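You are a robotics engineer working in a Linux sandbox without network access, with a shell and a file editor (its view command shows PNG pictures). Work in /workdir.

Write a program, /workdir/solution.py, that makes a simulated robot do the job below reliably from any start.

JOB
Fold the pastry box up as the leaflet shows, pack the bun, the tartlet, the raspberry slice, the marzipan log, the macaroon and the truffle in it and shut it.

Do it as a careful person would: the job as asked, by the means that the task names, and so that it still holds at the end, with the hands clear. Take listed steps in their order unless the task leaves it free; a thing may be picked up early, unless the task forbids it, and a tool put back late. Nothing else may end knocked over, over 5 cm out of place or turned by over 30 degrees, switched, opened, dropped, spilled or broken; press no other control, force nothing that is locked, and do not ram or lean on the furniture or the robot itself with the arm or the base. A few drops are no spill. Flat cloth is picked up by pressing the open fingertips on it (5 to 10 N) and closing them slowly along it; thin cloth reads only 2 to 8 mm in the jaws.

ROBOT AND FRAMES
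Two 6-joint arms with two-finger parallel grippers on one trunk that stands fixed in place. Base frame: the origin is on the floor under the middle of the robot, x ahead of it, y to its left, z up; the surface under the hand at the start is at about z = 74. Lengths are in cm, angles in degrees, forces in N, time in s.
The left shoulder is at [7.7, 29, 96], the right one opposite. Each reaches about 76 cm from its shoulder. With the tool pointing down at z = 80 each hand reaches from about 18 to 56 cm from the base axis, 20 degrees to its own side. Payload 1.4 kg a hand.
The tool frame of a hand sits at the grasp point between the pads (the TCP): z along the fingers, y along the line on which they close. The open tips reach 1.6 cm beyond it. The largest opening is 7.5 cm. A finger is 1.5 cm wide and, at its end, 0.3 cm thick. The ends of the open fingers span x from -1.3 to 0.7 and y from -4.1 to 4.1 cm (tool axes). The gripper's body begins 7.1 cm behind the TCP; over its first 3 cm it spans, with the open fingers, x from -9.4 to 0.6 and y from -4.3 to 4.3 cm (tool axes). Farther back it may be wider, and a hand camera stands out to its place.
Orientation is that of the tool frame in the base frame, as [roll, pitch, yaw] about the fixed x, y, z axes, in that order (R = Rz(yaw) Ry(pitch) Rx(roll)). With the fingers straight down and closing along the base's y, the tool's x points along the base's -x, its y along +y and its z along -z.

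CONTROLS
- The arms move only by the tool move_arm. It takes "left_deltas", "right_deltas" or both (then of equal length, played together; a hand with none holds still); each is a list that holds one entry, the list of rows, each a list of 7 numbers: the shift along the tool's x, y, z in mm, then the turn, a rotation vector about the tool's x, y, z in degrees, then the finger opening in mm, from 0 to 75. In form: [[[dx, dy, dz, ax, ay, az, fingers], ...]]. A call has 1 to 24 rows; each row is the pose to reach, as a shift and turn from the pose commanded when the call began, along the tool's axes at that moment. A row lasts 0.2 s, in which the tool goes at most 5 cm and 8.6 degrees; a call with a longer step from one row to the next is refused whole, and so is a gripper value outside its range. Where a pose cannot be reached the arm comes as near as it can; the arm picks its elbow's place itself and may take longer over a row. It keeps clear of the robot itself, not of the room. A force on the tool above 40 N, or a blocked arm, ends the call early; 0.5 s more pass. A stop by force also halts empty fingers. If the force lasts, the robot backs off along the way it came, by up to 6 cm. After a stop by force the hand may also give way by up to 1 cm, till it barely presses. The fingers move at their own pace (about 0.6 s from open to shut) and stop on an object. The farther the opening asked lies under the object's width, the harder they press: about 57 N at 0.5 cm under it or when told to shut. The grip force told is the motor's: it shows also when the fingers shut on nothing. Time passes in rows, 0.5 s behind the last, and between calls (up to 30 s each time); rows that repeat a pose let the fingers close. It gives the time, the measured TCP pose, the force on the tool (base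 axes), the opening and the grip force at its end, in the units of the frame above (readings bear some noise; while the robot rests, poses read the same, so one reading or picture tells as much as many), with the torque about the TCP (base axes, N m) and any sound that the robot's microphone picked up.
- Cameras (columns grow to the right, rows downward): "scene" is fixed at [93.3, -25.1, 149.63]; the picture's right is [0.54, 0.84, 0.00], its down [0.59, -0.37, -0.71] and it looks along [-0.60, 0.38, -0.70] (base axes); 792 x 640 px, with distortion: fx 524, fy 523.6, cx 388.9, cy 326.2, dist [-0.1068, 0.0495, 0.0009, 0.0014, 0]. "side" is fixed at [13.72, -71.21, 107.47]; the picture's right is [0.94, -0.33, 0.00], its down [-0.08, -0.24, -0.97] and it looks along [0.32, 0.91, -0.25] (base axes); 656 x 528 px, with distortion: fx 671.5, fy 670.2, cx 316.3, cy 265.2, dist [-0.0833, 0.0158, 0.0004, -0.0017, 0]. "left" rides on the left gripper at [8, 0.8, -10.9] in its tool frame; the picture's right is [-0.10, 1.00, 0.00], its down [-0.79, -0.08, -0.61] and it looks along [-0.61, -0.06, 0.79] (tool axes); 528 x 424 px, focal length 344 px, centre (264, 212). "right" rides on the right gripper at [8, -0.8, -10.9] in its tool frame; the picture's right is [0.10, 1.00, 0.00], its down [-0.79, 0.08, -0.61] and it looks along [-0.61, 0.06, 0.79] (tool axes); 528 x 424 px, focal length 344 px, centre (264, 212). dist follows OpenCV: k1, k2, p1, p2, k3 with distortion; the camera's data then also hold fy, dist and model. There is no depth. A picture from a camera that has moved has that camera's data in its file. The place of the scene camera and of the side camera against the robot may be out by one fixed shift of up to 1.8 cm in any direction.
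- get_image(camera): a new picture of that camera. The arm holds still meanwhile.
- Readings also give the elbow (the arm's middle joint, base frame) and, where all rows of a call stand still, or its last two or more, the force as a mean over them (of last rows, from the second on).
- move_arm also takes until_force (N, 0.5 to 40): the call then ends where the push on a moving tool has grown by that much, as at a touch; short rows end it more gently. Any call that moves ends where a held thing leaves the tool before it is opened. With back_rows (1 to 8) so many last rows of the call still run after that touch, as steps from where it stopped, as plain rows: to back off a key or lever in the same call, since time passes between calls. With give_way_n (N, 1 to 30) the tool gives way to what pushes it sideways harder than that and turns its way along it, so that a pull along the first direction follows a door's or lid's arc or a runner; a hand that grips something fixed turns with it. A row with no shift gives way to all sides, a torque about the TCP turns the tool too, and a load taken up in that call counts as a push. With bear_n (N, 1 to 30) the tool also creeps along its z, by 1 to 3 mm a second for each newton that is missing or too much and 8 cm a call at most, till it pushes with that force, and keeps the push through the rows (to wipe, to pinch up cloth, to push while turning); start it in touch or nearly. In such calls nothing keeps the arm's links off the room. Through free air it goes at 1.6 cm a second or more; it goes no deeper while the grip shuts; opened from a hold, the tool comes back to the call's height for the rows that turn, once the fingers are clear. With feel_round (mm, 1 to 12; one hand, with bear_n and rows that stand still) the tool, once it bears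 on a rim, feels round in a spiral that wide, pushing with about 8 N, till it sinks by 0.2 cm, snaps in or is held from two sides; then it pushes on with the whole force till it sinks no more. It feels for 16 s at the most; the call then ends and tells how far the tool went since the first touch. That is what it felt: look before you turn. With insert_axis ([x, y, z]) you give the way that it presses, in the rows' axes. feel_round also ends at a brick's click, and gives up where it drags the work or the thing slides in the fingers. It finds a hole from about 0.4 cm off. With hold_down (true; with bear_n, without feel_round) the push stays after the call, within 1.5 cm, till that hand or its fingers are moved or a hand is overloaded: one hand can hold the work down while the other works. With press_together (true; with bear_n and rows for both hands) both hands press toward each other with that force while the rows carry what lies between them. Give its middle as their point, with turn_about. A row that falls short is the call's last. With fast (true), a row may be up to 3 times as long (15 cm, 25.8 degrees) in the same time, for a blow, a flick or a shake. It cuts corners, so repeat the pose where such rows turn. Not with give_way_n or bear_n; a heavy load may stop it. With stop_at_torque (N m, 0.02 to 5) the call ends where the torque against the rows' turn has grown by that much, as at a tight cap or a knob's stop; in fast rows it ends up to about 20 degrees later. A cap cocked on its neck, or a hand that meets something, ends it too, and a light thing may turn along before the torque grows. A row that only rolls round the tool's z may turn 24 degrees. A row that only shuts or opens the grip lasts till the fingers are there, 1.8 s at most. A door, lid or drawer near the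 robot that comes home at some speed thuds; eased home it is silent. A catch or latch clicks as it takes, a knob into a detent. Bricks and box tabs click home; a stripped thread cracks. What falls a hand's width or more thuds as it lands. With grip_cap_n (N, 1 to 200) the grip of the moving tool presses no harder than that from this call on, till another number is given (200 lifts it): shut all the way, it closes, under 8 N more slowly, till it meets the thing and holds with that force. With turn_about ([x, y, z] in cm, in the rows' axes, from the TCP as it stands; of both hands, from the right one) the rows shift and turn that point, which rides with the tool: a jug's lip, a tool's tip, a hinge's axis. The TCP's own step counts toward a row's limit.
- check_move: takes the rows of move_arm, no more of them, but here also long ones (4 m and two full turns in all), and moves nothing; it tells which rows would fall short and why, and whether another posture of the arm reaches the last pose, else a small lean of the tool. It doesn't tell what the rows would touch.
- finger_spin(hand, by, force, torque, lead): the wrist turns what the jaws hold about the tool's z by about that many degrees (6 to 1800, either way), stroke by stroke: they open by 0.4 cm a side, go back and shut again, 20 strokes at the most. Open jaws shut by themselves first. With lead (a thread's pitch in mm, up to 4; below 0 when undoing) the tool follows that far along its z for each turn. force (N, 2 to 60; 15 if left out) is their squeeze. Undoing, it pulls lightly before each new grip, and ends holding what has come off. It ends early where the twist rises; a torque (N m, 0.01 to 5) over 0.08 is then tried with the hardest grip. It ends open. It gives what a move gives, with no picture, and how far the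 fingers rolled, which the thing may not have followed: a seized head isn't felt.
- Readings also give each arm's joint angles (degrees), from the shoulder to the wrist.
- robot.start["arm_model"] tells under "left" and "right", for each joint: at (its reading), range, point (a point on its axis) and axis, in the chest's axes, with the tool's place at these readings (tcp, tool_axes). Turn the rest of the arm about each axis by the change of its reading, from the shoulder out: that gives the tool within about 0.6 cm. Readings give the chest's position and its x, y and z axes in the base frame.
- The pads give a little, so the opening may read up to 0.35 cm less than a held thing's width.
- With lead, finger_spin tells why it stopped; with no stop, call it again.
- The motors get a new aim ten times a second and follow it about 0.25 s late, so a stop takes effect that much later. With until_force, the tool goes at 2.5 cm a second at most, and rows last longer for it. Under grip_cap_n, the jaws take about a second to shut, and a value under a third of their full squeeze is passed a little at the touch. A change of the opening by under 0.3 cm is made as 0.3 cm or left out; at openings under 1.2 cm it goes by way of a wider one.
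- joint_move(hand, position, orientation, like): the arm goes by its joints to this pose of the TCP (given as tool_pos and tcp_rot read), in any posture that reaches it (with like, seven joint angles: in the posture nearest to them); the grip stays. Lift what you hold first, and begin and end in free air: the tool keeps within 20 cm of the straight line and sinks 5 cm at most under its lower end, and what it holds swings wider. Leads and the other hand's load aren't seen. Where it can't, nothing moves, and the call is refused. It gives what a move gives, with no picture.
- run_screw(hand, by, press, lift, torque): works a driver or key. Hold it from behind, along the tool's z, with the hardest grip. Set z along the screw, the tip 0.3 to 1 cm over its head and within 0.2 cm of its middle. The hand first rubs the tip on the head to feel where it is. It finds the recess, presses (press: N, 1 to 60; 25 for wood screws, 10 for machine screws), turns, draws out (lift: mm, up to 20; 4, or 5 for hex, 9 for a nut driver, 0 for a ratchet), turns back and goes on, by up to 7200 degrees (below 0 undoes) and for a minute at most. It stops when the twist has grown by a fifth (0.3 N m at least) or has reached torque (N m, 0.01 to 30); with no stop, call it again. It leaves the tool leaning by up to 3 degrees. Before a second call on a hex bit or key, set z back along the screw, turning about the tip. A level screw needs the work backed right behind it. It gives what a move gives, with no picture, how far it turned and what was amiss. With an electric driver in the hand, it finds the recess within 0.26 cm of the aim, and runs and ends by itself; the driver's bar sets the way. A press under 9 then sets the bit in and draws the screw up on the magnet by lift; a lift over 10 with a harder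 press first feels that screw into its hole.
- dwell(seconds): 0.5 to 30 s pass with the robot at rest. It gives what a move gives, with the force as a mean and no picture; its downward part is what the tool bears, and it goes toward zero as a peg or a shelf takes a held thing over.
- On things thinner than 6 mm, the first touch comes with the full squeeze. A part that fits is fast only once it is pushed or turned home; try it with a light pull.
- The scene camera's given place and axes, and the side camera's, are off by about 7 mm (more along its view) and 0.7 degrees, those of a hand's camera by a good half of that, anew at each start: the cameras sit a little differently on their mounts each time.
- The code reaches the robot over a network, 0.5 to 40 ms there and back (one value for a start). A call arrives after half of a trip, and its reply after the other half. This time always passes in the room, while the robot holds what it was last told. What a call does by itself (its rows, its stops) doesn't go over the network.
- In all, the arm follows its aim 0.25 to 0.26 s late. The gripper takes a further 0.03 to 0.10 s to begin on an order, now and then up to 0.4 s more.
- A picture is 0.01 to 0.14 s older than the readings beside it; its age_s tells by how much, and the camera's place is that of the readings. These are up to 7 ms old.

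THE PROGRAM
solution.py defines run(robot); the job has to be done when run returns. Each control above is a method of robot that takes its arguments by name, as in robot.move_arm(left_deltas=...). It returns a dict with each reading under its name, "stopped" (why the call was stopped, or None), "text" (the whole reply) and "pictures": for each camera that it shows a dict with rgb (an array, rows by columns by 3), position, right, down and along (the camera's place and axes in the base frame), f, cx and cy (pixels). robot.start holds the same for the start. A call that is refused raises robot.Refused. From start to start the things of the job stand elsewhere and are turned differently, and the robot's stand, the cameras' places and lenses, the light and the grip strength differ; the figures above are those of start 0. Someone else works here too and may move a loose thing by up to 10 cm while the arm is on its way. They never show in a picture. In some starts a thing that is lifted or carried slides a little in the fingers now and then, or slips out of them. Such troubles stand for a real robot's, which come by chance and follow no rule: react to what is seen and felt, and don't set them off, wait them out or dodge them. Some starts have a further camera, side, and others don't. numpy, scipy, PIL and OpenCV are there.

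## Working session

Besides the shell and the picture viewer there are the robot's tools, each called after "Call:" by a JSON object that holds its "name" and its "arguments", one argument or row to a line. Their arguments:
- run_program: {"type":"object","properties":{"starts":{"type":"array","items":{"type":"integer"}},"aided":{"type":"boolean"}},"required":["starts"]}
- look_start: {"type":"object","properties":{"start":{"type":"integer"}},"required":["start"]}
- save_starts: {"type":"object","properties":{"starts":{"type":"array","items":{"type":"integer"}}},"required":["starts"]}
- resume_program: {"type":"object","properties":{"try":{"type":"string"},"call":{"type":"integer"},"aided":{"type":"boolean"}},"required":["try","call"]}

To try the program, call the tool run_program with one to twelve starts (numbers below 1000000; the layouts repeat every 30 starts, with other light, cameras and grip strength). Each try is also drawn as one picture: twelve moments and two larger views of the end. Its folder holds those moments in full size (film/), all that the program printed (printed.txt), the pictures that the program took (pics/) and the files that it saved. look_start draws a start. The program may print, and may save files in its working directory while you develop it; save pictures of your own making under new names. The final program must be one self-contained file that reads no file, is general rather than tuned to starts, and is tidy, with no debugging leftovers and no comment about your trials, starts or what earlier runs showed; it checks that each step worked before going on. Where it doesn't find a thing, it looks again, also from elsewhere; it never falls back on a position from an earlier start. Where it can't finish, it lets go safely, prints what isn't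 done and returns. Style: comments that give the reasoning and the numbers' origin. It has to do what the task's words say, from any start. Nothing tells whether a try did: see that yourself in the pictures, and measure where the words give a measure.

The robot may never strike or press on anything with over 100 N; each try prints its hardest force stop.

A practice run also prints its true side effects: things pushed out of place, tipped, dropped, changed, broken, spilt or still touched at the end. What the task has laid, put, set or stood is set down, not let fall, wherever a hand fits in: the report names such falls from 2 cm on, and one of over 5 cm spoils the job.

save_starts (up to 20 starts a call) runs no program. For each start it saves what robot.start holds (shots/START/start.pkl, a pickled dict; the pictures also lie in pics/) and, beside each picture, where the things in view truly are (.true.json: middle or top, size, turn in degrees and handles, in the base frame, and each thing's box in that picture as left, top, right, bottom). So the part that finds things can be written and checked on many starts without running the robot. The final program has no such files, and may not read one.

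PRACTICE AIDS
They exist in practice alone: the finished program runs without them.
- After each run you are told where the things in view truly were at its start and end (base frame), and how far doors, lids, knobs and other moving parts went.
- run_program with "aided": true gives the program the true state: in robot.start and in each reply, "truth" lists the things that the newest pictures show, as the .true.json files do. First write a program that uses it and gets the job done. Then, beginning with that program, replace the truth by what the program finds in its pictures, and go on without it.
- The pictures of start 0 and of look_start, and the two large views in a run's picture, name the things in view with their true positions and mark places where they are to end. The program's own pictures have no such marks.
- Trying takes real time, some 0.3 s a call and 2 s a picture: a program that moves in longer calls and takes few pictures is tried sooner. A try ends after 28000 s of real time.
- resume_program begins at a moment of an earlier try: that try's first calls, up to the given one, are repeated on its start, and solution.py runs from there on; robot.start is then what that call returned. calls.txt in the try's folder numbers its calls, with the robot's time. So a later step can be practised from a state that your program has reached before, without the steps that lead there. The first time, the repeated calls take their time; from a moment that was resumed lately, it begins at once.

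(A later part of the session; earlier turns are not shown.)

```bash
cd /workdir; python dev/sum.py 099 2019; python dev/sum.py 099 2027
```

```text
#### 099_start2019 
 [bearings 26] 26:pinch →lS=3; 46:pinch →lS=19; 66:overfold →lS=60; 81:pinch →rS=9; 101:pinch →rS=18; 122:overfold →rS=58; 137:overfold →rS=82; 152:overfold →lS=82; 
 [sides 166] 166:slide(36,28,1) →; 
 [rcal 201] →rFE=95/88,rBE=91,lFE=88,lBE=92; 
 [ears 249] 250:scoop →T=45,rFE=95/88; 276:overfold →T=63,rFE=95/88; 
 [hook 291] 291:slide(37,22,0) →rFE=95/88; 310:lift →F=23,T=62,I=0,rFE=95/88; 330:raise →F=48,T=60,I=-0,rFE=95/89; 351:lock click →F=90,T=74/81,I=100; 
 [front 384] 384:slide(29,11,-24) →; 398:pinch →lW=19/24; 418:slide(30,10,-21) →; 430:overfold →lW=100/58; 444:slide(34,22,6) →lW=100/58; 456:pinch →rW=14,lW=100/58; 476:pinch →rW=20,lW=100/58; 496:overfold →rW=53,lW=100/58; 510:overfold →rW=76,lW=100/58; 525:flatten →rW=88,lW=100/58; 
 [wings 540] 540:slide(37,22,-1) →lW=100/58; 552:pinch →LF=10/18,lW=100/58; 571:pinch →LF=24,lW=100/58; 591:overfold →LF=59,lW=100/58; 604:overfold →LF=82,lW=100/58; 
 [flap 617] 617:slide(36,17,-2) →lW=100/58; 635:lift →B=19,L=0,lW=100/58; 656:raise →B=42,L=8,lW=100/58; 
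 [back 673] 677 bun ; pick e-0.8,-0.4 o4.4; 693 bun in ; 695 tar e-0.3,-0.7; pick e-0.8,-0.1 o4.8; 709 tar in ; 711 ras e-0.9,-0.4; !the raspberry slice seems to have been m! 719 ras e-0.7,-0.4; pick e-0.9,-0.1 o2.7; 735 ras in ; 738 mar e-0.8,-0.7; pick e-1.0,0.0 o2.5; 754 mar in ; 756 mac e-1.1,-0.1; pick e-0.8,-0.3 o3.5; 773 mac in ; 775 tru e-1.1,-0.3; pick e-1.1,0.2 o3.1; 791 tru in ; 
 [pack 793] 793:shut →B=90,L=87,LF=82/93,lW=100/-13 s0.70; 
 [shut 822] END 822 None
#### 099_start2027 
 [bearings 25] 25:pinch →lS=18; 45:overfold →lS=60; 60:pinch →rS=16; 80:pinch !40N! →rS=16; 95:pinch →rS=25; 115:overfold →rS=82; 129:overfold →lS=83; 
 [sides 143] (plan-2.00) 143:slide(34,21,-37) →; (plan-1.42) 157:slide(38,22,-28) →; (plan-2.00) !cal right! →; !cal right! →; 
 [rcal 242] (plan-2.00) !the fingers missed the left front ear! →rFE=99/-1,rBE=89,lS=83/75,lFE=-2,lBE=90 s0.72; (plan-0.33) 280:slide(55,17,-52) →rFE=99/-1; (plan-0.33) !the box seems to have been moved! →rFE=-4,rBE=91,lFE=-2,lBE=91; (plan-0.74) 308:slide(53,17,-56) →; (plan-0.64) !the box seems to have been moved! →rFE=93/-1,rBE=91,lFE=-2,lBE=91; (plan-0.41) 336:slide(56,17,-54) →rFE=93/-1; (plan-0.41) →rFE=-3,rBE=106/87,lFE=87,lBE=92; 368:slide(55,20,-65) →rBE=106/86; →rFE=87,rBE=90,lFE=88,lBE=92; 
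 [ears 405] 405:slide(55,18,-59) !the right hand fell short of a pose! → ERR0.5,-0.0,-1.0; 415:slide(55,18,-60) !the right hand fell short of a pose! → ERR0.6,0.0,-0.9; 426:slide(55,18,-59) !the right hand fell short of a pose! → ERR0.6,0.0,-0.9; →T=78/-0 ERR0.5,-0.0,-1.0; 
 [hook 452] 452:slide(39,19,-15) !the right hand fell short of a pose! →T=78/-0 ERR0.7,0.1,-1.0; 466:slide(38,19,-21) !the right hand fell short of a pose! →T=78/-0 ERR0.7,0.1,-1.0; 480:slide(39,19,-21) !the right hand fell short of a pose! →T=78/-0 ERR0.9,0.2,-1.1; →F=14/0,T=61/-0,I=-0 ERR0.7,0.1,-1.1; 508:slide(46,17,-69) !the right hand fell short of a pose! →F=14/0,T=61/-0 ERR0.8,0.2,-1.1; 522:slide(46,17,-69) !the right hand fell short of a pose! →F=14/0,T=61/-0 ERR0.8,0.1,-1.0; 536:slide(46,17,-69) !the right hand fell short of a pose! →F=14/0,T=61/-0 ERR0.7,0.1,-1.0; →F=15/0,T=61/-0,I=-1 ERR0.6,0.1,-1.0; 564:slide(38,19,-21) !the right hand fell short of a pose! →F=15/0,T=61/-0 ERR0.7,0.1,-1.0; 578:slide(38,19,-21) !the right hand fell short of a pose! →F=15/0,T=61/-0 ERR0.6,0.1,-1.0; 592:slide(38,19,-21) !the right hand fell short of a pose! →F=15/0,T=61/-0 ERR0.7,0.1,-1.0; →F=14/0,T=62/-0,I=1 ERR0.6,0.1,-1.0; 620:slide(38,19,-21) !the right hand fell short of a pose! →F=14/0,T=62/-0 ERR0.6,0.1,-1.0; 634:slide(38,19,-21) !the right hand fell short of a pose! →F=14/0,T=62/-0 ERR0.6,0.1,-1.0; 648:slide(38,19,-21) !the right hand fell short of a pose! →F=14/0,T=62/-0 ERR0.6,0.1,-1.0; →F=15/0,T=62/-0,I=1 ERR0.6,0.1,-1.0; 676:slide(38,19,-21) !the right hand fell short of a pose! →F=15/0,T=62/-0 ERR0.7,0.1,-1.0; 690:slide(38,19,-21) !the right hand fell short of a pose! →F=15/0,T=62/-0 ERR0.6,0.1,-0.9; 704:slide(36,19,-23) !the right hand fell short of a pose! →F=15/0,T=62/-0 ERR0.6,0.1,-1.0; →F=15/0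,T=61/-0,I=-0 ERR0.6,0.1,-1.0; 732:slide(38,19,-21) !the right hand fell short of a pose! →F=15/0,T=61/-0 ERR0.6,0.1,-1.0; 746:slide(38,19,-21) !the right hand fell short of a pose! →F=15/0,T=61/-0 ERR0.7,0.1,-1.0; 760:slide(45,17,-69) !the right hand fell short of a pose! →F=15/0,T=61/-0 ERR0.7,0.1,-1.0; →F=15/0,T=61/-0,I=-0 ERR0.7,0.1,-1.0; 788:slide(45,17,-69) !the right hand fell short of a pose! →F=15/0,T=61/-0 ERR0.7,0.1,-1.0; 802:slide(45,17,-69) !the right hand fell short of a pose! →F=15/0,T=61/-0 ERR0.7,0.1,-1.0; 816:slide(45,17,-69) !the right hand fell short of a pose! →F=15/0,T=61/-0 ERR0.8,0.2,-1.0; →F=15/0,T=62/-0,I=0 ERR0.7,0.1,-1.0; 844:slide(45,17,-69) !the right hand fell short of a pose! →F=15/0,T=62/-0 ERR0.7,0.1,-1.0; 858:slide(38,19,-21) !the right hand fell short of a pose! →F=15/0,T=62/-0 ERR0.6,0.1,-1.0; 872:slide(38,19,-21) !the right hand fell short of a pose! →F=15/0,T=62/-0 ERR0.7,0.1,-1.0; →F=15/0,T=62/-0,I=1 ERR0.7,0.1,-1.0; 900:slide(38,19,-21) !the right hand fell short of a pose! →F=15/0,T=62/-0 ERR0.6,0.1,-0.9; 914:slide(38,19,-20) !the right hand fell short of a pose! →F=15/0,T=62/-0 ERR0.7,0.1,-1.0; 928:slide(38,19,-21) !the right hand fell short of a pose! →F=15/0,T=62/-0 ERR0.7,0.1,-1.0; →F=15/0,T=61/-0,I=-0 ERR0.7,0.1,-1.0; 956:slide(45,17,-69) !the right hand fell short of a pose! →F=15/0,T=61/-0 ERR0.7,0.1,-1.0; 970:slide(45,17,-69) !the right hand fell short of a pose! →F=15/0,T=61/-0 ERR0.7,0.1,-1.0; 984:slide(38,19,-21) !the right hand fell short of a pose! →F=15/0,T=61/-0 ERR0.7,0.1,-1.0; →F=15/0,T=62/-0,I=1 ERR0.7,0.1,-1.0; 1012:slide(38,19,-21) !the right hand fell short of a pose! →F=15/0,T=62/-0 ERR0.6,0.1,-0.9; 1026:slide(38,19,-20) !the right hand fell short of a pose! →F=15/0,T=62/-0 ERR0.6,0.1,-0.9; 1040:slide(38,19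,-20) !the right hand fell short of a pose! →F=15/0,T=62/-0 ERR0.6,0.1,-0.9; →F=15/0,T=62/-0,I=0 ERR0.7,0.1,-1.0; 1068:slide(45,17,-69) !the right hand fell short of a pose! →F=15/0,T=62/-0 ERR0.7,0.1,-1.0; 1082:slide(38,19,-21) !the right hand fell short of a pose! →F=15/0,T=62/-0 ERR0.7,0.1,-1.0; 1096:slide(45,17,-69) !the right hand fell short of a pose! →F=15/0,T=62/-0 ERR0.7,0.1,-1.0; →F=15/0,T=61/-0,I=-0 ERR0.7,0.1,-1.0; 
!! GiveUp the front wall isn't locked END 1124 None
```

```bash
cd /workdir; cat src/55_fold.py
```

```text
# ----------------------------------------------------------------------------------------- folding

# All poses from here on are in the box's frame.  A crease that is held for some seconds keeps about
# 0.62 of its angle beyond the first 6 degrees, so each fold goes far past its aim.
FREE_GRIP = 200                  # the cap that lifts the cap
FLIPS = (1, -1)                  # the two ways round in which a hand can close across a line
SKEWS = (0, 12, 22, 30)          # leaning about the closing line adds to the reach


def rest_after(angle):
    return 0.62 * (angle - 6)


def sink(press):
    """How far below the surface the tips read under a press: the pads and the links give."""
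    return 0.2 + 0.022 * press


class Hinge(namedtuple("Hinge", "point out flip skew", defaults=(0,))):
    """Poses about a crease.  The flat flap lies along `out` from `point`; the hand closes across the
    crease, with its outer finger on the flap's side."""

    def step(self, u, z, roll, opening, anchor=0.0, press=0.0, share=None):
        """The hand rolled so that its outer finger rises.  The point that lies u outward of the crease
        and z above it is the inner tip (anchor -1), the outer one (1) or between; `share` says the same
        of where the hand presses down."""
        out = np.array(self.out, float)
        R = turn(np.cross(out, UP), roll) @ pointing_down(self.flip * out)
        half = self.flip * R[:, 1] * opening / 2
        tip = self.point + u * out + z * UP - anchor * half - 0.65 * sin(self.skew) * R[:, 2]
        at = tip + (anchor if share is None else share) * half * (1 + 0.4 / max(opening, 2))
        return Step(tip, R @ turn(Y, -self.skew), opening, -press * UP, at)

    def gripping(self, angle, opening, depth=1.3, press=0.0):
        """The hand lined up with the flap at this angle, its tips `depth` from the crease."""
        step = self.step(depth * cos(angle), depth * sin(angle), angle - 90, opening, press=press)
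        return step._replace(at=np.array(self.point))


def hovering(step):
    height = max(step.tip[2], 7.5 + abs(step.R[2, 1]) * step.opening / 2)
    return step._replace(tip=np.r_[step.tip[:2], height], force=None)


# Flaps that lie on the table: where the hand works on the crease, the way out, and the flap's length.
FLAPS = {
    "left side": ((-9.15, 0, 0), (-1, 0, 0), 4.8), "right side": ((9.15, 0, 0), (1, 0, 0), 4.8),
    "left lid wing": ((-8.67, 22, 0), (-1, 0, 0), 3.96), "right lid wing": ((8.67, 22, 0), (1, 0, 0), 3.96),
    "lid flap": ((0, 28.3, 0), (0, 1, 0), 3.97), "wall top": ((0, -12.96, 0), (0, -1, 0), 5.37),
}


def hinges(name):
    """At the wall top the fingers' plates have to pass between the ears, so they are set in the middle."""
    point, out, _ = FLAPS[name]
    return [Hinge(tuple(point + (2.3 * flip * X if name == "wall top" else 0 * X)), out, flip) for flip in FLIPS]


def pinch_step(hinge, inside, roll, opening, press=22, share=-1.0, inward=5):
    """The inner tip presses on the card, `inside` the crease.  Its friction and the arm's inward push
    bear the squeeze."""
    step = hinge.step(-inside, HALF_CARD - sink(press) + 0.3 * sin(max(roll, 0)), roll, opening, -1, press, share)
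    return step._replace(force=step.force - inward * np.array(hinge.out))


def pinch_poses(hinge, length):
    landing = pinch_step(hinge, 6.8 - length, 0, 7.5)
    return [hovering(landing), landing, pinch_step(hinge, 1.5, 26, length + 1.5)]


def pinch_up(job, hinge, length, angle, jams):
    """Lifts a flap off the table.  The inner tip holds the blank down inside the crease, the outer one
    squeezes on the flap's edge, and the hand rolls about the inner one.  The squeeze is too light to
    buckle the card."""
    arm, level = job.left, -2.3                           # the inner tip stands on card, the outer on the table
    reach, shut, top, squeeze = length * cos(angle), length - 0.7, 28, 11
    inside = min(6.8 - reach, 2.4)
    wide, snug = inside + reach + 0.7, inside + reach + 0.1
    job.approach(arm, hinge.step(-inside, max(1.2, length * sin(angle) + 0.6), level, wide, -1))
    # The fingers close under a light press only: under the full one they judder and jam.  Even the last
    # bit of the way may jam them, so after each jam the press is less.
    firm = 22 - 4 * (jams % 3)
    job.act(arm, [hinge.step(-inside, 0, level, wide, -1), pinch_step(hinge, inside, -3, wide, 7, -0.3, 0)], 0.2)
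    job.act(arm, [pinch_step(hinge, inside, -3, snug, 7, -0.3, 0)] * 2
            + [pinch_step(hinge, inside, -3, snug, firm, -0.7, 0)], 0.25)
    job.act(arm, [pinch_step(hinge, inside, -3, snug, firm, -0.7, squeeze - 6)._replace(opening=shut)] * 4, 0.3,
            grip_cap_n=squeeze)
    for roll in np.linspace(0, top, 4)[1:]:
        inside = max(arm.opening - length + 0.1, 0)
        steps = [pinch_step(hinge, inside, roll, arm.opening, press, inward=press + squeeze - 28)
                 for press in range(22, 15, -1)]
        steps = [step for step in steps if job.fits(arm, step, 2) and arm.strain(job.box.step(step)) < 0.9]
        if not steps:
            break
        job.act(arm, [steps[0]._replace(opening=shut)], 0.15, grip_cap_n=squeeze)
        job.wait(5 if roll == top else 1.5)
    # The press goes first: opening under it would wedge the inner tip into the table.
    job.act(arm, [hinge.step(-inside, 0.1, roll, arm.opening, -1)._replace(opening=shut)], 0.4)
    job.act(arm, [hinge.step(-inside, 0.8, roll, min(arm.opening + 1.5, 7.5), -1),
                  hinge.step(-inside, 2.5, 10, 7.5, -1), hinge.step(-inside, 7, 0, 7.5, -1)], grip_cap_n=FREE_GRIP)


def overfold_poses(hinge, length, top):
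    return [hinge.step(length + 1.5, 2, -12, 5, 1), hinge.gripping(78, 0), hinge.gripping(top, 0, press=6),
            hinge.gripping(90, 4, 8)]


def overfold(job, hinge, length, angle, top, least=1.2):
    """Takes a raised flap by its faces, the tips `least` from the crease, and folds it to `top`.
    Pressing down at the crease keeps the rest of the box from tipping up."""
    arm = job.left
    lean = next((a for a in np.arange(np.clip(70 - angle, 0, 25), 0, -2)
                 if job.fits(arm, hinge.step(length + 1, 3, -a, 5, 1))), 0)
    # The outer tip goes as far under the flap as it can without touching the table, where it would jam.
    u, z = length * cos(angle), length * sin(angle)
    overlap = min(z / cos(lean) - 0.25, length - least)
    u, z = u - overlap * sin(lean), z - overlap * cos(lean) - 0.2
    opening = min(overlap * np.tan(np.radians(abs(90 - lean - angle))) + 2.6, 7)
    outside = lambda gap, back: hinge.step(u + gap + back * sin(lean), z + back * cos(lean), -lean, opening, 1)
    job.approach(arm, outside(0.9, overlap + 1))
    job.act(arm, [outside(0.9, 0.3), outside(0, 0)], 0.3)
    # The shutting fingers draw the flap into line with them, and the blank slides to suit.
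    job.box.place[:2] += (job.box.R @ hinge.out)[:2] * (u - z * np.tan(np.radians(lean)) - opening / 2 / cos(lean))
    depth = length - overlap
    job.act(arm, [hinge.gripping(90 - lean, 0, (z + opening / 2 * sin(lean)) / cos(lean))] * 2
            + [hinge.gripping(90 - lean, 0, depth)] * 3)
    if arm.opening < 0.08:                                # card reads 0.2
        raise Trouble("the fingers missed a flap")
    hold = 8
    if overlap < 2:
        top, hold = min(top, 105), 3                      # too little in hand for the full fold
    top = next((a for a in range(top, 70, -1) if job.fits(arm, hinge.gripping(a, 0, depth), 1)), 70)
    job.act(arm, [hinge.gripping(a, 0, depth, press=6) for a in np.linspace(90 - lean, top, 6)], 0.5)
    job.wait(hold)
    loose = max(rest_after(top) + 10, 90 - lean)
    job.act(arm, [hinge.gripping(a, 0, depth, press=3) for a in np.linspace(top, loose, 4)]
            + [hinge.gripping(loose, 4, depth)] * 2
            + [hinge.gripping(loose, 4, length + 1.5), hinge.gripping(90, 4, 8)])


def flatten_step(hinge, length, angle, z, press=0.0, wider=0.0):
    """The hand astride a flap, the inner tip standing a flap's length inside the crease and the outer
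    pad on the flap's back."""
    inside, roll = length + 0.1, np.clip(angle - 80, 3, 28)
    if angle > 90 + roll:
        opening = (HALF_CARD * (1 + cos(angle)) + inside * sin(angle)) / sin(angle - roll)
    else:
        opening = inside * cos(roll) + length * cos(angle - roll) + HALF_CARD
    return hinge.step(-inside - press * roll / 860, z, roll, min(opening + wider, 7.5), -1, press)


def flatten_poses(hinge, length):
    return [flatten_step(hinge, length, 75, 7, 0, 1.2), flatten_step(hinge, length, 160, 0, 16)]


def flatten(job, hinge, length, angle, top=160):
    """Squeezes a standing flap down further than a hand that holds it could lean.  It gets within about
    8 degrees of `top`."""
    at, low = lambda *a: flatten_step(hinge, length, *a), HALF_CARD - sink(16) + 0.1
    job.approach(job.left, at(angle, 6, 0, 1.2))
    landing = [at(angle, 1, 0, 1.2), at(angle, 0.2, 0, 1.2), at(angle, low, 16, 1.2), at(angle, low, 16, 0.6)]
    job.act(job.left, landing, 0.3)
    job.act(job.left, [at(a, low, 16) for a in np.repeat(np.linspace(angle, top, 12), 2)], 0.3)
    job.wait(8)
    job.act(job.left, [at(top, 0.2)] * 2 + [at(a, 0.5) for a in np.linspace(top, 90, 5)]
            + [at(90, 1, 0, 1), at(90, 7, 0, 1)], 0.5)


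def holding(flip, skew, y, roll, press):
    """Shut fingertips that press the box on the table, or hover 2 cm over that spot.  The fingers'
    plates are set in the middle of the box, where they pass between the ears."""
    hinge = Hinge((flip * (2.3 - 0.1 * skew), y, 0), (0, -1, 0), flip, skew)
    return hinge.step(0, HALF_CARD - sink(press) if press else 2, roll, 0, 0, press)


def hold_need(arm, *spot):
    return Need(arm, {(flip, skew, *spot): [hovering(holding(flip, skew, *spot, 0)), holding(flip, skew, *spot, 17)]
                      for skew in SKEWS for flip in FLIPS})


def hold_down(job, arm, way, check=True):
    job.approach(arm, holding(*way, 0), check)
    press = next((press for press in range(17, 8, -1) if arm.strain(job.box.step(holding(*way, press))) < 0.8), 8)
    job.act(arm, [holding(*way, 4), holding(*way, press)], 0.25)


def let_go(job, arm, way):
    job.act(arm, [holding(*way, 0), hovering(holding(*way, 0))], 0.4)


# The ears: the corner that each turns about, and how far it is folded.  They come to rest square: one
# that overhangs the crease of the front or back wall would be lifted by that wall as it rises.
EARS = {"right back ear": (1, 1, 153), "left back ear": (-1, 1, 153),
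        "left front ear": (-1, -1, 150), "right front ear": (1, -1, 150)}


def ear_step(name, flip, angle, opening, z=2.6):
    """The grip is far enough out for the fingers' plates to pass over the side wall."""
    sx, sy, _ = EARS[name]
    along = turn(UP, angle * sx * sy) @ (sy * Y)
    return Step(np.array([9.15 * sx, 7.82 * sy, z]) + along * (3.4 if flip > 0 else 4.8),
                pointing_down(flip * np.cross(UP, along)), opening)


def ear_need(arm, name):
    angles = np.linspace(0, EARS[name][2] - 6, 6)
    return Need(arm, {flip: [ear_step(name, flip, 0, 3, 7.5)] + [ear_step(name, flip, a, 0) for a in angles]
                      for flip in FLIPS})


def fold_ear(job, name, flip):
    arm, angle, at = job.left, job.box.angles[name], lambda *a: ear_step(name, flip, *a)
    job.approach(arm, at(angle, 3.4, 6.5))
    job.act(arm, [at(angle, 3.4)] + [at(angle, 0)] * 4, 0.5)
    if arm.opening < 0.08:
        raise Trouble(f"the fingers missed the {name}")
    top = next((a for a in range(EARS[name][2], 90, -2) if job.fits(arm, at(a, 0), 1)), 90)
    job.act(arm, [at(a, 0) for a in np.linspace(angle, top, 22)])
    job.wait(8)
    rest = job.box.angles[name] = rest_after(top)
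    job.act(arm, [at(a, 0) for a in np.linspace(top, rest, 8)] + [at(rest, 2.5)] * 3 + [at(rest, 2.5, 8)])


# ---------------------------------------------------------------------------------- the front wall

# The wall top and the inner wall, creased beforehand, stand up from the front wall like a hook.  The
# left hand holds the base down.  The right one raises the wall against the ears with its outer
# finger, and closes the other over the hook to push it down inside, till its tabs click into the base.

def forward(angle):
    """The direction of a front panel that is folded this far from flat."""
    return np.array([0, -cos(angle), sin(angle)])


def hook_step(way, front, angle, opening, depth=2.6, force=0.0):
    step = Hinge(-8.15 * Y + 4.81 * forward(front), (0, -1, 0), *way).gripping(angle, opening, depth)
    return step._replace(force=force * forward(front + 90), at=step.tip)


def scoop_step(way, y, z, lean, opening, inward=0.0, down=0.0):
    """The outer tip at (y, z)."""
    step = Hinge((0, 0, 0), (0, -1, 0), *way).step(-y, z, -lean, opening, 1, 0, 0)
    return step._replace(force=inward * Y - down * UP)


def under_flap(crease, length, lean, opening, angle, push=0.0):
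    """The outer tip 1.3 cm past a front panel's edge, whichever of the two touches first."""
    edge = crease * Y + length * forward(angle) + HALF_CARD * forward(angle - 90)
    _, y, z = edge - 1.3 * forward(max(angle, 90 - lean))
    return y, max(z, 0.3), lean, opening, push * sin(angle), -push * cos(angle)


def under_hook(*args):
    return under_flap(-12.96, 5.37, 48, 2, *args)


def under_wall(*args):
    return under_flap(-8.15, 4.81, 40, 7.5, *args)


def tipping(hinge, angle, pitch, opening, depth=2.5):
    """A grip on a side wall, with the base tipped up about the back wall's crease."""
    step, R = hinge.gripping(angle, opening, depth), turn(X, -pitch)
    return step._replace(tip=8.15 * Y + R @ (step.tip - 8.15 * Y), R=R @ step.R)


def scoop_needs(job):
    poses = lambda way: [scoop_step(way, -22, 6, 48, 4.5), scoop_step(way, -22, 0.8, 48, 4.5),
                         scoop_step(way, *under_hook(98))]
    return [Need(job.left, {grip: [tipping(*grip, 0, 3, 6.5), tipping(*grip, 7, 0)] for grip in job.handles((0,))}),
            hold_need(job.left, -11.2, 24),
            Need(job.right, {(flip, skew): poses((flip, skew)) for skew in SKEWS for flip in FLIPS})]


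def scoop_hook(job, grip, hold, way):
    """The left hand tips the box onto a fingertip of the right one, and presses the front wall down again.
    That finger then pushes the inner wall up.  A push on its end bends the crease that is farther from
    there; a grip on its faces would bend the nearer one, which has to stay straight."""
    left, right, start, at = job.left, job.right, max(job.hook(), 20), lambda *a: scoop_step(way, *a)
    job.approach(right, at(-22, 0.9, 48, 4.5))
    job.take_side(*grip)
    job.act(left, [tipping(*grip, 7, 0)], 0.3)
    job.act(right, [at(under_hook(start)[0] + 0.3, under_hook(start)[1] - 0.1, 48, 4.5)], 0.25)
    job.act(left, [tipping(*grip, 5, 0)] + [tipping(*grip, 5, 3)] * 3 + [tipping(*grip, 5, 3, 8)], 0.5)
    hold_down(job, left, hold, check=False)
    job.act(right, [at(*under_hook(a, 4)) for a in np.linspace(start, 98, 9)], 0.12)
    job.wait(5)
    job.act(right, [at(*under_hook(a)) for a in (80, 60, 45)] + [at(-19, 4, 48, 2), at(-19.5, 7, 48, 2)], 0.4)


def on_wall(front, push):
    """The outer tip low on the wall, so that the inner one can come down far enough later."""
    _, y, z = -8.15 * Y + 2.2 * forward(front) + HALF_CARD * forward(front - 90)
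    return y, z, np.interp(front, (50, 90), (46, 58)), 7.5, push * sin(front), -push * cos(front) / 2


def tucking(top, inner, inward, down):
    """The outer tip on the upright wall and the inner one 3.9 cm along the inner wall."""
    crease = 0.68 * forward(90 + top) + [0, 0.15, 4.81]
    _, y, z = crease + 3.9 * forward(90 + top + inner) + HALF_CARD * forward(top + inner)
    rise = max(z - 2.2, 0)
    return -8.3, z - rise, np.degrees(np.arctan2(rise, y)), np.hypot(rise, y), inward, down


def front_need(arm):
    def poses(way):
        return [hook_step(way, 0, 62, 4, 7), hook_step(way, 0, 62, 0), hook_step(way, 58, 90, 0),
                scoop_step(way, -14.5, 0.8, 40, 7.5), scoop_step(way, *on_wall(90, 0)),
                scoop_step(way, -8.3, 1, 0, 2.4), scoop_step(way, -9, 7, 0, 4)]
    return Need(arm, {(flip, skew): poses((flip, skew)) for skew in SKEWS for flip in FLIPS})


def lift_front(job, way, top=58):
    """Draws the front wall up by its hook, till it rests high enough for a fingertip to go under it."""
    arm, front, hook = job.right, job.box.angles["front wall"], job.hook()
    at = lambda *a, **k: hook_step(way, *a, **k)
    angle = min(front + hook, 90)
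    job.approach(arm, at(front, angle, 4, 7))
    job.act(arm, [at(front, angle, 4)] + [at(front, angle, 0)] * 4)
    if arm.opening < 0.08:
        raise Trouble("the fingers missed the inner wall")
    job.act(arm, [at(a, min(a + hook, 90), 0, force=4) for a in np.linspace(front, top, 6)], 0.3)
    job.wait(5)
    rest = rest_after(top)
    job.act(arm, [at(rest, 90, 0)] + [at(rest, 90, 4)] * 2 + [at(rest, 85, 4, 7)])


def raise_front(job, way):
    """Pushes the front wall upright once.  It springs back to about 52 degrees."""
    arm, front, at = job.right, job.box.angles["front wall"], lambda *a: scoop_step(way, *a)
    y, z = under_wall(front, 0)[:2]
    job.approach(arm, at(y - 3, z + 4, 40, 7.5))
    job.act(arm, [at(y - 2.2, z + 1, 40, 7.5), at(y - 1.7, z - 0.2, 40, 7.5)], 0.4)
    job.act(arm, [at(y, z - 0.1, 40, 7.5)], 0.2)
    job.act(arm, [at(*under_wall(a, 5)) for a in np.linspace(front, 90, 5)[1:]], 0.12)
    job.wait(4)
    job.act(arm, [at(*under_wall(a, 0)) for a in (80, 65, 50)] + [at(-13.5, 3.5, 40, 7.5), at(-14, 6, 40, 7.5)], 0.4)


def tuck_front(job, way):
    """Pushes the wall upright and the inner wall down inside it.  The hand ends astride both."""
    arm, front, hook, at = job.right, job.box.angles["front wall"], job.hook(), lambda *a: scoop_step(way, *a)
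    y, z = on_wall(front, 0)[:2]
    job.approach(arm, at(y - 4, z + 3, 46, 7.5))
    job.act(arm, [at(y - 2, z, 46, 7.5)], 0.4)
    job.act(arm, [at(*on_wall(a, 4)) for a in np.linspace(front, 90, 3)], 0.2)
    # The push on the hook helps to hold the wall up, so the outer tip pushes lightly: each degree past
    # upright levers the ears 8 degrees inward, under the hook.  Easing off once lets them spring back.
    # The hook pushes back with 1 N for every 5.5 degrees that it is bent from where it rests.
    stages = [(50, 0, 4), (90, 0, 3), (90, 15, 3), (75, 0, 3),
              (90, 0, 4), (90, 20, 5), (90, 40, 5), (90, 55, 4), (90, 67, 3)]
    path = [on_wall(90, 4)] + [tucking(top, inner, inward, np.clip((top + inner - max(hook, 58)) / 5.5, 0, 11))
                               for top, inner, inward in stages if hook < 80 or top + inner > hook - 5]
    for a, b in zip(path, path[1:]):
        job.act(arm, [at(*stage) for stage in np.linspace(a, b, 6)[1:]], 0.3)


def lock_front(job, way):
    arm, at = job.right, lambda *a: scoop_step(way, *a)
    squeezing = lambda z, down: at(-8.3, z, 0, 1, 0, down)._replace(opening=0)
    astride = [at(-9.3, 7, 0, 6), at(-9.3, 1.8, 0, 6)]
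    if job.hook() < 145:
        tuck_front(job, way)
    else:
        job.approach(arm, astride[0])
        job.act(arm, astride, 0.3)
    for again in (True, False):
        # The full squeeze brings the tabs over their slots, and a light one, sliding down, draws them in.
        job.act(arm, [at(-8.3, 1.8, 0, 2.3)] * 2 + [squeezing(1.8, 0)] * 6)
        if not 0.7 < arm.opening < 1.1:                   # the two walls with an ear between them read 0.85
            break
        job.act(arm, [squeezing(1.8, 0)] * 3, grip_cap_n=8)
        job.act(arm, [squeezing(1.2, 6)] + [squeezing(0.7, 12)] * 6 + [squeezing(1, 3)], 0.15, grip_cap_n=8)
        job.act(arm, [at(-9, 1.9, 0, 2.4)] * 3 + [at(-9, 7, 0, 2.4), at(-7.6, 7, 36, 0)], 0.4, grip_cap_n=FREE_GRIP)
        # The backs of the fingers press the rim's inner edge down, which takes the tabs home.
        job.act(arm, [at(-6.8, 5.5, 36, 0)] + [at(-6.8, 4.5, 36, 0, 0, 5)] * 8 + [at(-7.6, 7, 36, 0)], 0.2)
        if "click" in job.heard or not again:
            return
        job.act(arm, astride, 0.3)
    job.act(arm, [at(-9.5, 1.9, 0, 6)] * 3 + [at(-9.5, 6.5, 10, 6)], 0.4)


# ----------------------------------------------------------------------- the back wall and the lid

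def backward(angle):
    return np.array([0, cos(angle), sin(angle)])


def flap_step(flip, back, opening, depth=2.0):
    """A grip on the lid's flap, with the back wall and the lid raised as one by `back`."""
    return Hinge(8.15 * Y + 20.15 * backward(back), (0, 1, 0), flip).gripping(min(82 + back, 138), opening, depth)


def push_step(skew, angle, along, slope, gap=0.0):
    """Shut fingertips, pointing down at `slope`, `along` cm up the outside of the lid, which stands at
    `angle` to the table.  The back wall takes 0.82 of that angle until it is upright.  While the lid is
    flatter than the fingers' backs (20 degrees), its end rests on them."""
    off = HALF_CARD + 0.3 + gap + (15.35 - along) * np.tan(np.radians(max(slope + 20 - angle, 0)))
    z = unit(skew * X - backward(slope))
    x = unit(-X + z * z[0])
    return Step(8.15 * Y + 4.8 * backward(min(0.82 * angle, 90)) + along * backward(angle) + off * backward(angle - 90),
                np.column_stack([x, np.cross(z, x), z]), 0)


def behind_lid(skew, angle):
    """The first poses of a push: over the lid's end, under it, and by its outside."""
    _, y, z = 8.15 * Y + 4.8 * backward(0.82 * angle) + 15.35 * backward(angle)
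    near = push_step(skew, angle, 13, 40, 0.5)
    return [push_step(skew, angle, 13, 70)._replace(tip=np.array([0, y + 3.7, z + 7])),
            near._replace(tip=np.array([0, y + 2, max(near.tip[2], 4)])), near]


def raising_step(skew, angle):
    return push_step(skew, angle, np.interp(angle, (65, 90), (13, 12)), np.interp(angle, (40, 115), (40, 60)))


def shutting_step(skew, angle):
    return push_step(skew, angle, np.interp(angle, (55, 100), (12, 9)), np.interp(angle, (55, 160), (42, 60)))


def tucker_step(way, y, z):
    return Hinge((0, 0, 0), (0, -1, 0), *way).step(-y, z, -45, 0)


def lid_needs(job):
    """What the left hand needs to lift the lid by its flap and to push it, and the right one to hold the
    base and to guide the flap in."""
    lifts = lambda flip: [flap_step(flip, 0, 4, 6)] + [flap_step(flip, back, 0) for back in (0, 30, 60)]
    pushes = lambda skew: (behind_lid(skew, 18) + [raising_step(skew, 115)]
                           + [shutting_step(skew, a) for a in (100, 160, 192)])
    tucks = lambda way: [tucker_step(way, *point) for point in ((-10, 4), (-6.4, 6.9))]
    return [Need(job.left, {flip: lifts(flip) for flip in FLIPS}),
            Need(job.left, {skew: pushes(skew) for skew in (0.5, 0.4, 0.6, 0.3, 0.7)}),
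            hold_need(job.right, -2.5, -22),
            Need(job.right, {(flip, skew): tucks((flip, skew)) for skew in SKEWS for flip in FLIPS})]


def lift_lid(job, flip):
    """Lifts the lid by its flap, till it rests high enough for the fingers to go under it."""
    arm, back, at = job.left, job.box.angles["back wall"], lambda *a: flap_step(flip, *a)
    job.approach(arm, at(back, 4, 6))
    job.act(arm, [at(back, 4)] + [at(back, 0)] * 4)
    if arm.opening < 0.08:
        raise Trouble("the fingers missed the lid's flap")
    top = next((a for a in range(65, 40, -1) if job.fits(arm, at(a, 0), 1)), 40)
    job.act(arm, [at(a, 0) for a in np.linspace(back, top, 12)], 0.5)
    job.wait(5)
    job.act(arm, [at(a, 0) for a in np.linspace(top, 37, 6)] + [at(37, 4)] * 2 + [at(37, 4, 7)])
    job.box.angles["back wall"] = 20


def get_behind_lid(job, skew):
    over, *under = behind_lid(skew, job.lid())
    job.approach(job.left, over)
    job.act(job.left, under, 0.5)


def leave_lid(job, skew, angle):
    over, under, _ = behind_lid(skew, angle)
    job.act(job.left, [under._replace(tip=under.tip + Y), over._replace(tip=over.tip + Y)], 0.5)


def raise_back(job, skew):
    start = job.lid()
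    get_behind_lid(job, skew)
    job.box.angles.update({"back wall": 43, "lid": 8})
    job.act(job.left, [raising_step(skew, a) for a in np.linspace(start, 115, 14)], 0.3)
    job.wait(6)
    job.act(job.left, [raising_step(skew, a) for a in np.linspace(115, 45, 8)], 0.5)
    leave_lid(job, skew, 45)


def on_flap(angle):
    """Where the fingertips meet the lid's flap, 3 cm from its crease, when it is folded this far and the
    lid stands 20 degrees open."""
    _, y, z = 8.05 * Y + 4.8 * UP + 15.35 * backward(160) + 3 * backward(160 + angle) + 0.4 * backward(70 + angle)
    return y, z


def shut_lid(job, skew, way):
    """The left hand pushes the lid over, which trails it by 5 degrees.  The right one stops the box from
    sliding, and then holds the flap in while its edge comes down past the front wall."""
    left, right = job.left, job.right
    pushing, tucker = lambda *angles: [shutting_step(skew, a) for a in angles], lambda *point: tucker_step(way, *point)
    job.approach(right, tucker(-10.5, 4.5))
    job.act(right, [tucker(-8.6, 3.8)], 0.15)
    start = job.lid()
    if start < 140:
        get_behind_lid(job, skew)
    else:
        job.approach(left, push_step(skew, start, 9, 60, 3))
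    job.box.angles.update({"back wall": 52, "lid": 52})   # where it springs back to if it isn't held
    job.act(left, pushing(*np.linspace(start, 156, 18)), 0.25)
    job.act(left, pushing(160, 164), 0.15)
    job.act(right, [tucker(-11.5, 5), tucker(-11.5, 9.5)], 0.3)
    job.act(right, [tucker(*on_flap(a)) for a in range(35, 126, 15)], 0.15)
    job.act(left, pushing(*np.linspace(164, 175, 8)), 0.3,
            along=[job.box.step(tucker(*point)) for point in np.linspace(on_flap(125), (-6.3, 5.7), 8)])
    # A flap that stands on the wall holds the hand 1.2 cm up; pushing on would bend it out.
    if (left.pose()[0] - job.box.step(*pushing(175)).tip)[2] > 0.95:
        job.act(left, pushing(168, 156), 0.15)
        job.act(right, [tucker(-14, 6)])
        job.act(left, pushing(*np.linspace(156, 100, 10)), 0.3)
        return job.act(left, [push_step(skew, 100, 9, 50, 4), push_step(skew, 100, 21, 50, 4)], 0.4)
    job.act(left, pushing(179), 0.15)
    job.act(right, [tucker(-9.5, 6.5)], 0.15)
    job.act(left, pushing(185, 192), 0.15)
    job.wait(8)
    job.act(left, pushing(185, 178), 0.15)
    job.act(right, [tucker(-14, 9)])
    job.act(left, [push_step(skew, 178, 9, 60, 5)], 0.15)
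```

```bash
cd /workdir; grep -n ">>" runs/099_start2027/out.txt | sed -n 1,75p | cut -c1-220
```

```text
11:>> mis [0.4 0.8 0.6 1.2 1.2 0.6 0.6 0.7 0.8]
12:>> mis [0.4 0.8 0.6 1.2 1.3 0.6 0.6 0.8 0.9]
13:>> mis [0.4 0.8 0.6 1.2 1.3 0.6 0.6 0.8 0.9]
14:>> mis [0.4 0.8 0.6 1.2 1.3 0.6 0.6 0.8 0.9]
15:>> 21 cal left True [ 0.  -0.4  0.6 -3.7  0.4 -2.7 -0.5 -0.8  0.1]
19:>> bearings [ 41.68  26.12 -98.55] [ 0.88 -0.48  0.45] edge 27.3168830554329
21:>> 25 pinch_up H-9,0f1 5 0 0
39:>> 45 look @41.8,25.9,-98 err 0.1,-0.1,-0.7 lS=18/19 s0.87
40:>> 45 overfold H-9,0f1 5 18 141
53:>> 60 look @42.1,27.1,-98 err 0.1,0.0,-0.9 lS=60/56 s0.83
54:>> 60 pinch_up H9,0f-1 5 0 0
72:>> 80 look @42.3,27.7,-99 err 0.2,-0.1,-0.4 rS=16/18 s0.89
73:>> 80 pinch_up H9,0f-1 5 16 0
81:>> Trouble in pinch_up stopped in row 2 (left hand): the force on the tool passed its limit at 40 N (the readings are from after the 
88:>> 95 look @42.3,27.5,-99 err 0.1,-0.2,-0.5 rS=16/18 s0.90
89:>> 95 pinch_up H9,0f-1 5 16 1
107:>> 115 look @42.6,28.7,-100 err 0.1,-0.1,-0.5 rS=25/26 s0.91
108:>> 115 overfold H9,0f-1 5 25 141
120:>> 129 look @42.5,28.1,-100 err 0.1,-0.1,-1.0 rS=82/82 s0.91
121:>> 129 overfold H-9,0f1 5 60 141
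133:>> 143 look @42.3,27.7,-100 err 0.1,0.1,-0.6 lS=83/82 s0.85
135:>> comfort -3.90
136:>> plan -2.00
137:>> 143 slide H9,0f-1 [ 34.  21. -37.] 47
149:>> 157 look @34.1,20.5,-37 err 0.1,-0.0,-0.9 s0.87
150:>> comfort -2.08
151:>> plan -1.42
152:>> 157 slide H-9,0f1 [ 38.  22. -28.] 12
162:>> 169 look @37.9,22.0,-29 err 0.1,0.1,-0.4 s0.83
163:>> comfort -2.00
164:>> plan -2.00
177:>> mis [1.4 2.2 0.9 1.  1.1 2.7 0.9 1.6 2.7]
178:>> mis [1.4 2.2 0.9 1.  1.1 2.8 0.9 1.6 2.8]
179:>> mis [1.4 2.2 0.9 1.  1.1 2.8 0.9 1.6 2.8]
180:>> mis [1.4 2.2 0.9 1.  1.1 2.8 0.9 1.6 2.8]
181:>> 190 cal right False [0. 0. 0. 0. 0. 0. 0. 0. 0.]
187:>> 197 look @38.0,21.9,-29 err 0.1,-0.0,-0.5 s0.83
198:>> mis [1.8 2.2 1.1 1.  1.3 2.8 0.7 1.9 2.9]
199:>> mis [1.4 2.3 1.1 1.  1.3 2.9 0.7 2.  2.9]
200:>> mis [1.4 2.3 1.1 1.  1.3 2.9 0.7 2.  2.9]
201:>> mis [1.4 2.3 1.1 1.  1.3 2.9 0.7 2.  2.9]
202:>> 216 cal right False [0. 0. 0. 0. 0. 0. 0. 0. 0.]
208:>> 223 look @37.9,21.9,-29 err 0.1,-0.0,-0.5 s0.83
219:>> mis [1.7 2.3 1.  1.  1.3 2.  1.  1.8 2.2]
220:>> mis [1.7 2.3 1.  1.  1.3 2.1 1.  1.8 2.3]
221:>> mis [1.7 2.3 1.  1.  1.3 2.1 1.  1.8 2.3]
222:>> mis [1.7 2.3 1.  1.  1.3 2.1 1.  1.8 2.3]
223:>> 242 cal right True [-0.5 -0.2  0.5 -0.6 -0.8  2.6  0.3 -0.3 -0.5]
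225:>> comfort -2.00
226:>> plan -2.00
227:>> 242 hold_down right (1, 12, -16.5, -45)
232:>> 247 fold_ear right back ear -1
241:>> 256 fold_ear left back ear 1
249:>> 264 fold_ear left front ear 1
254:>> Trouble in fold_ear the fingers missed the left front ear
266:>> 280 look @37.1,20.9,-28 err -0.0,0.0,-0.9 rFE=99/-1 rBE=89/87 lS=83/75 lFE=-2/-1 lBE=90/90 s0.72
267:>> comfort -2.02
268:>> plan -0.33
269:>> 280 slide H-9,4f1 [ 55.  17. -52.] 61
280:>> 293 look @55.7,17.2,-52 err 0.2,0.1,-0.7 rFE=99/-1 s0.79
281:>> comfort -0.33
282:>> plan -0.33
284:>> 294 hold_down right (-1, 12, -16.5, -45)
289:>> 299 fold_ear left front ear 1
291:>> Trouble in approach the box seems to have been moved
292:>> Trouble in fold_ear the box seems to have been moved
298:>> 308 look @56.1,17.2,-53 err 0.3,0.1,-0.7 rFE=-4/-1 rBE=91/87 lFE=-2/-1 lBE=91/90 s0.82
299:>> comfort -1.95
300:>> plan -0.74
301:>> 308 slide H-9,0f1 [ 53.  17. -56.] 6
312:>> 321 look @53.4,17.1,-56 err 0.3,0.0,-0.3 s0.77
313:>> comfort -0.64
314:>> plan -0.64
316:>> 322 hold_down right (-1, 12, -16.5, -45)
321:>> 327 fold_ear left front ear 1
```

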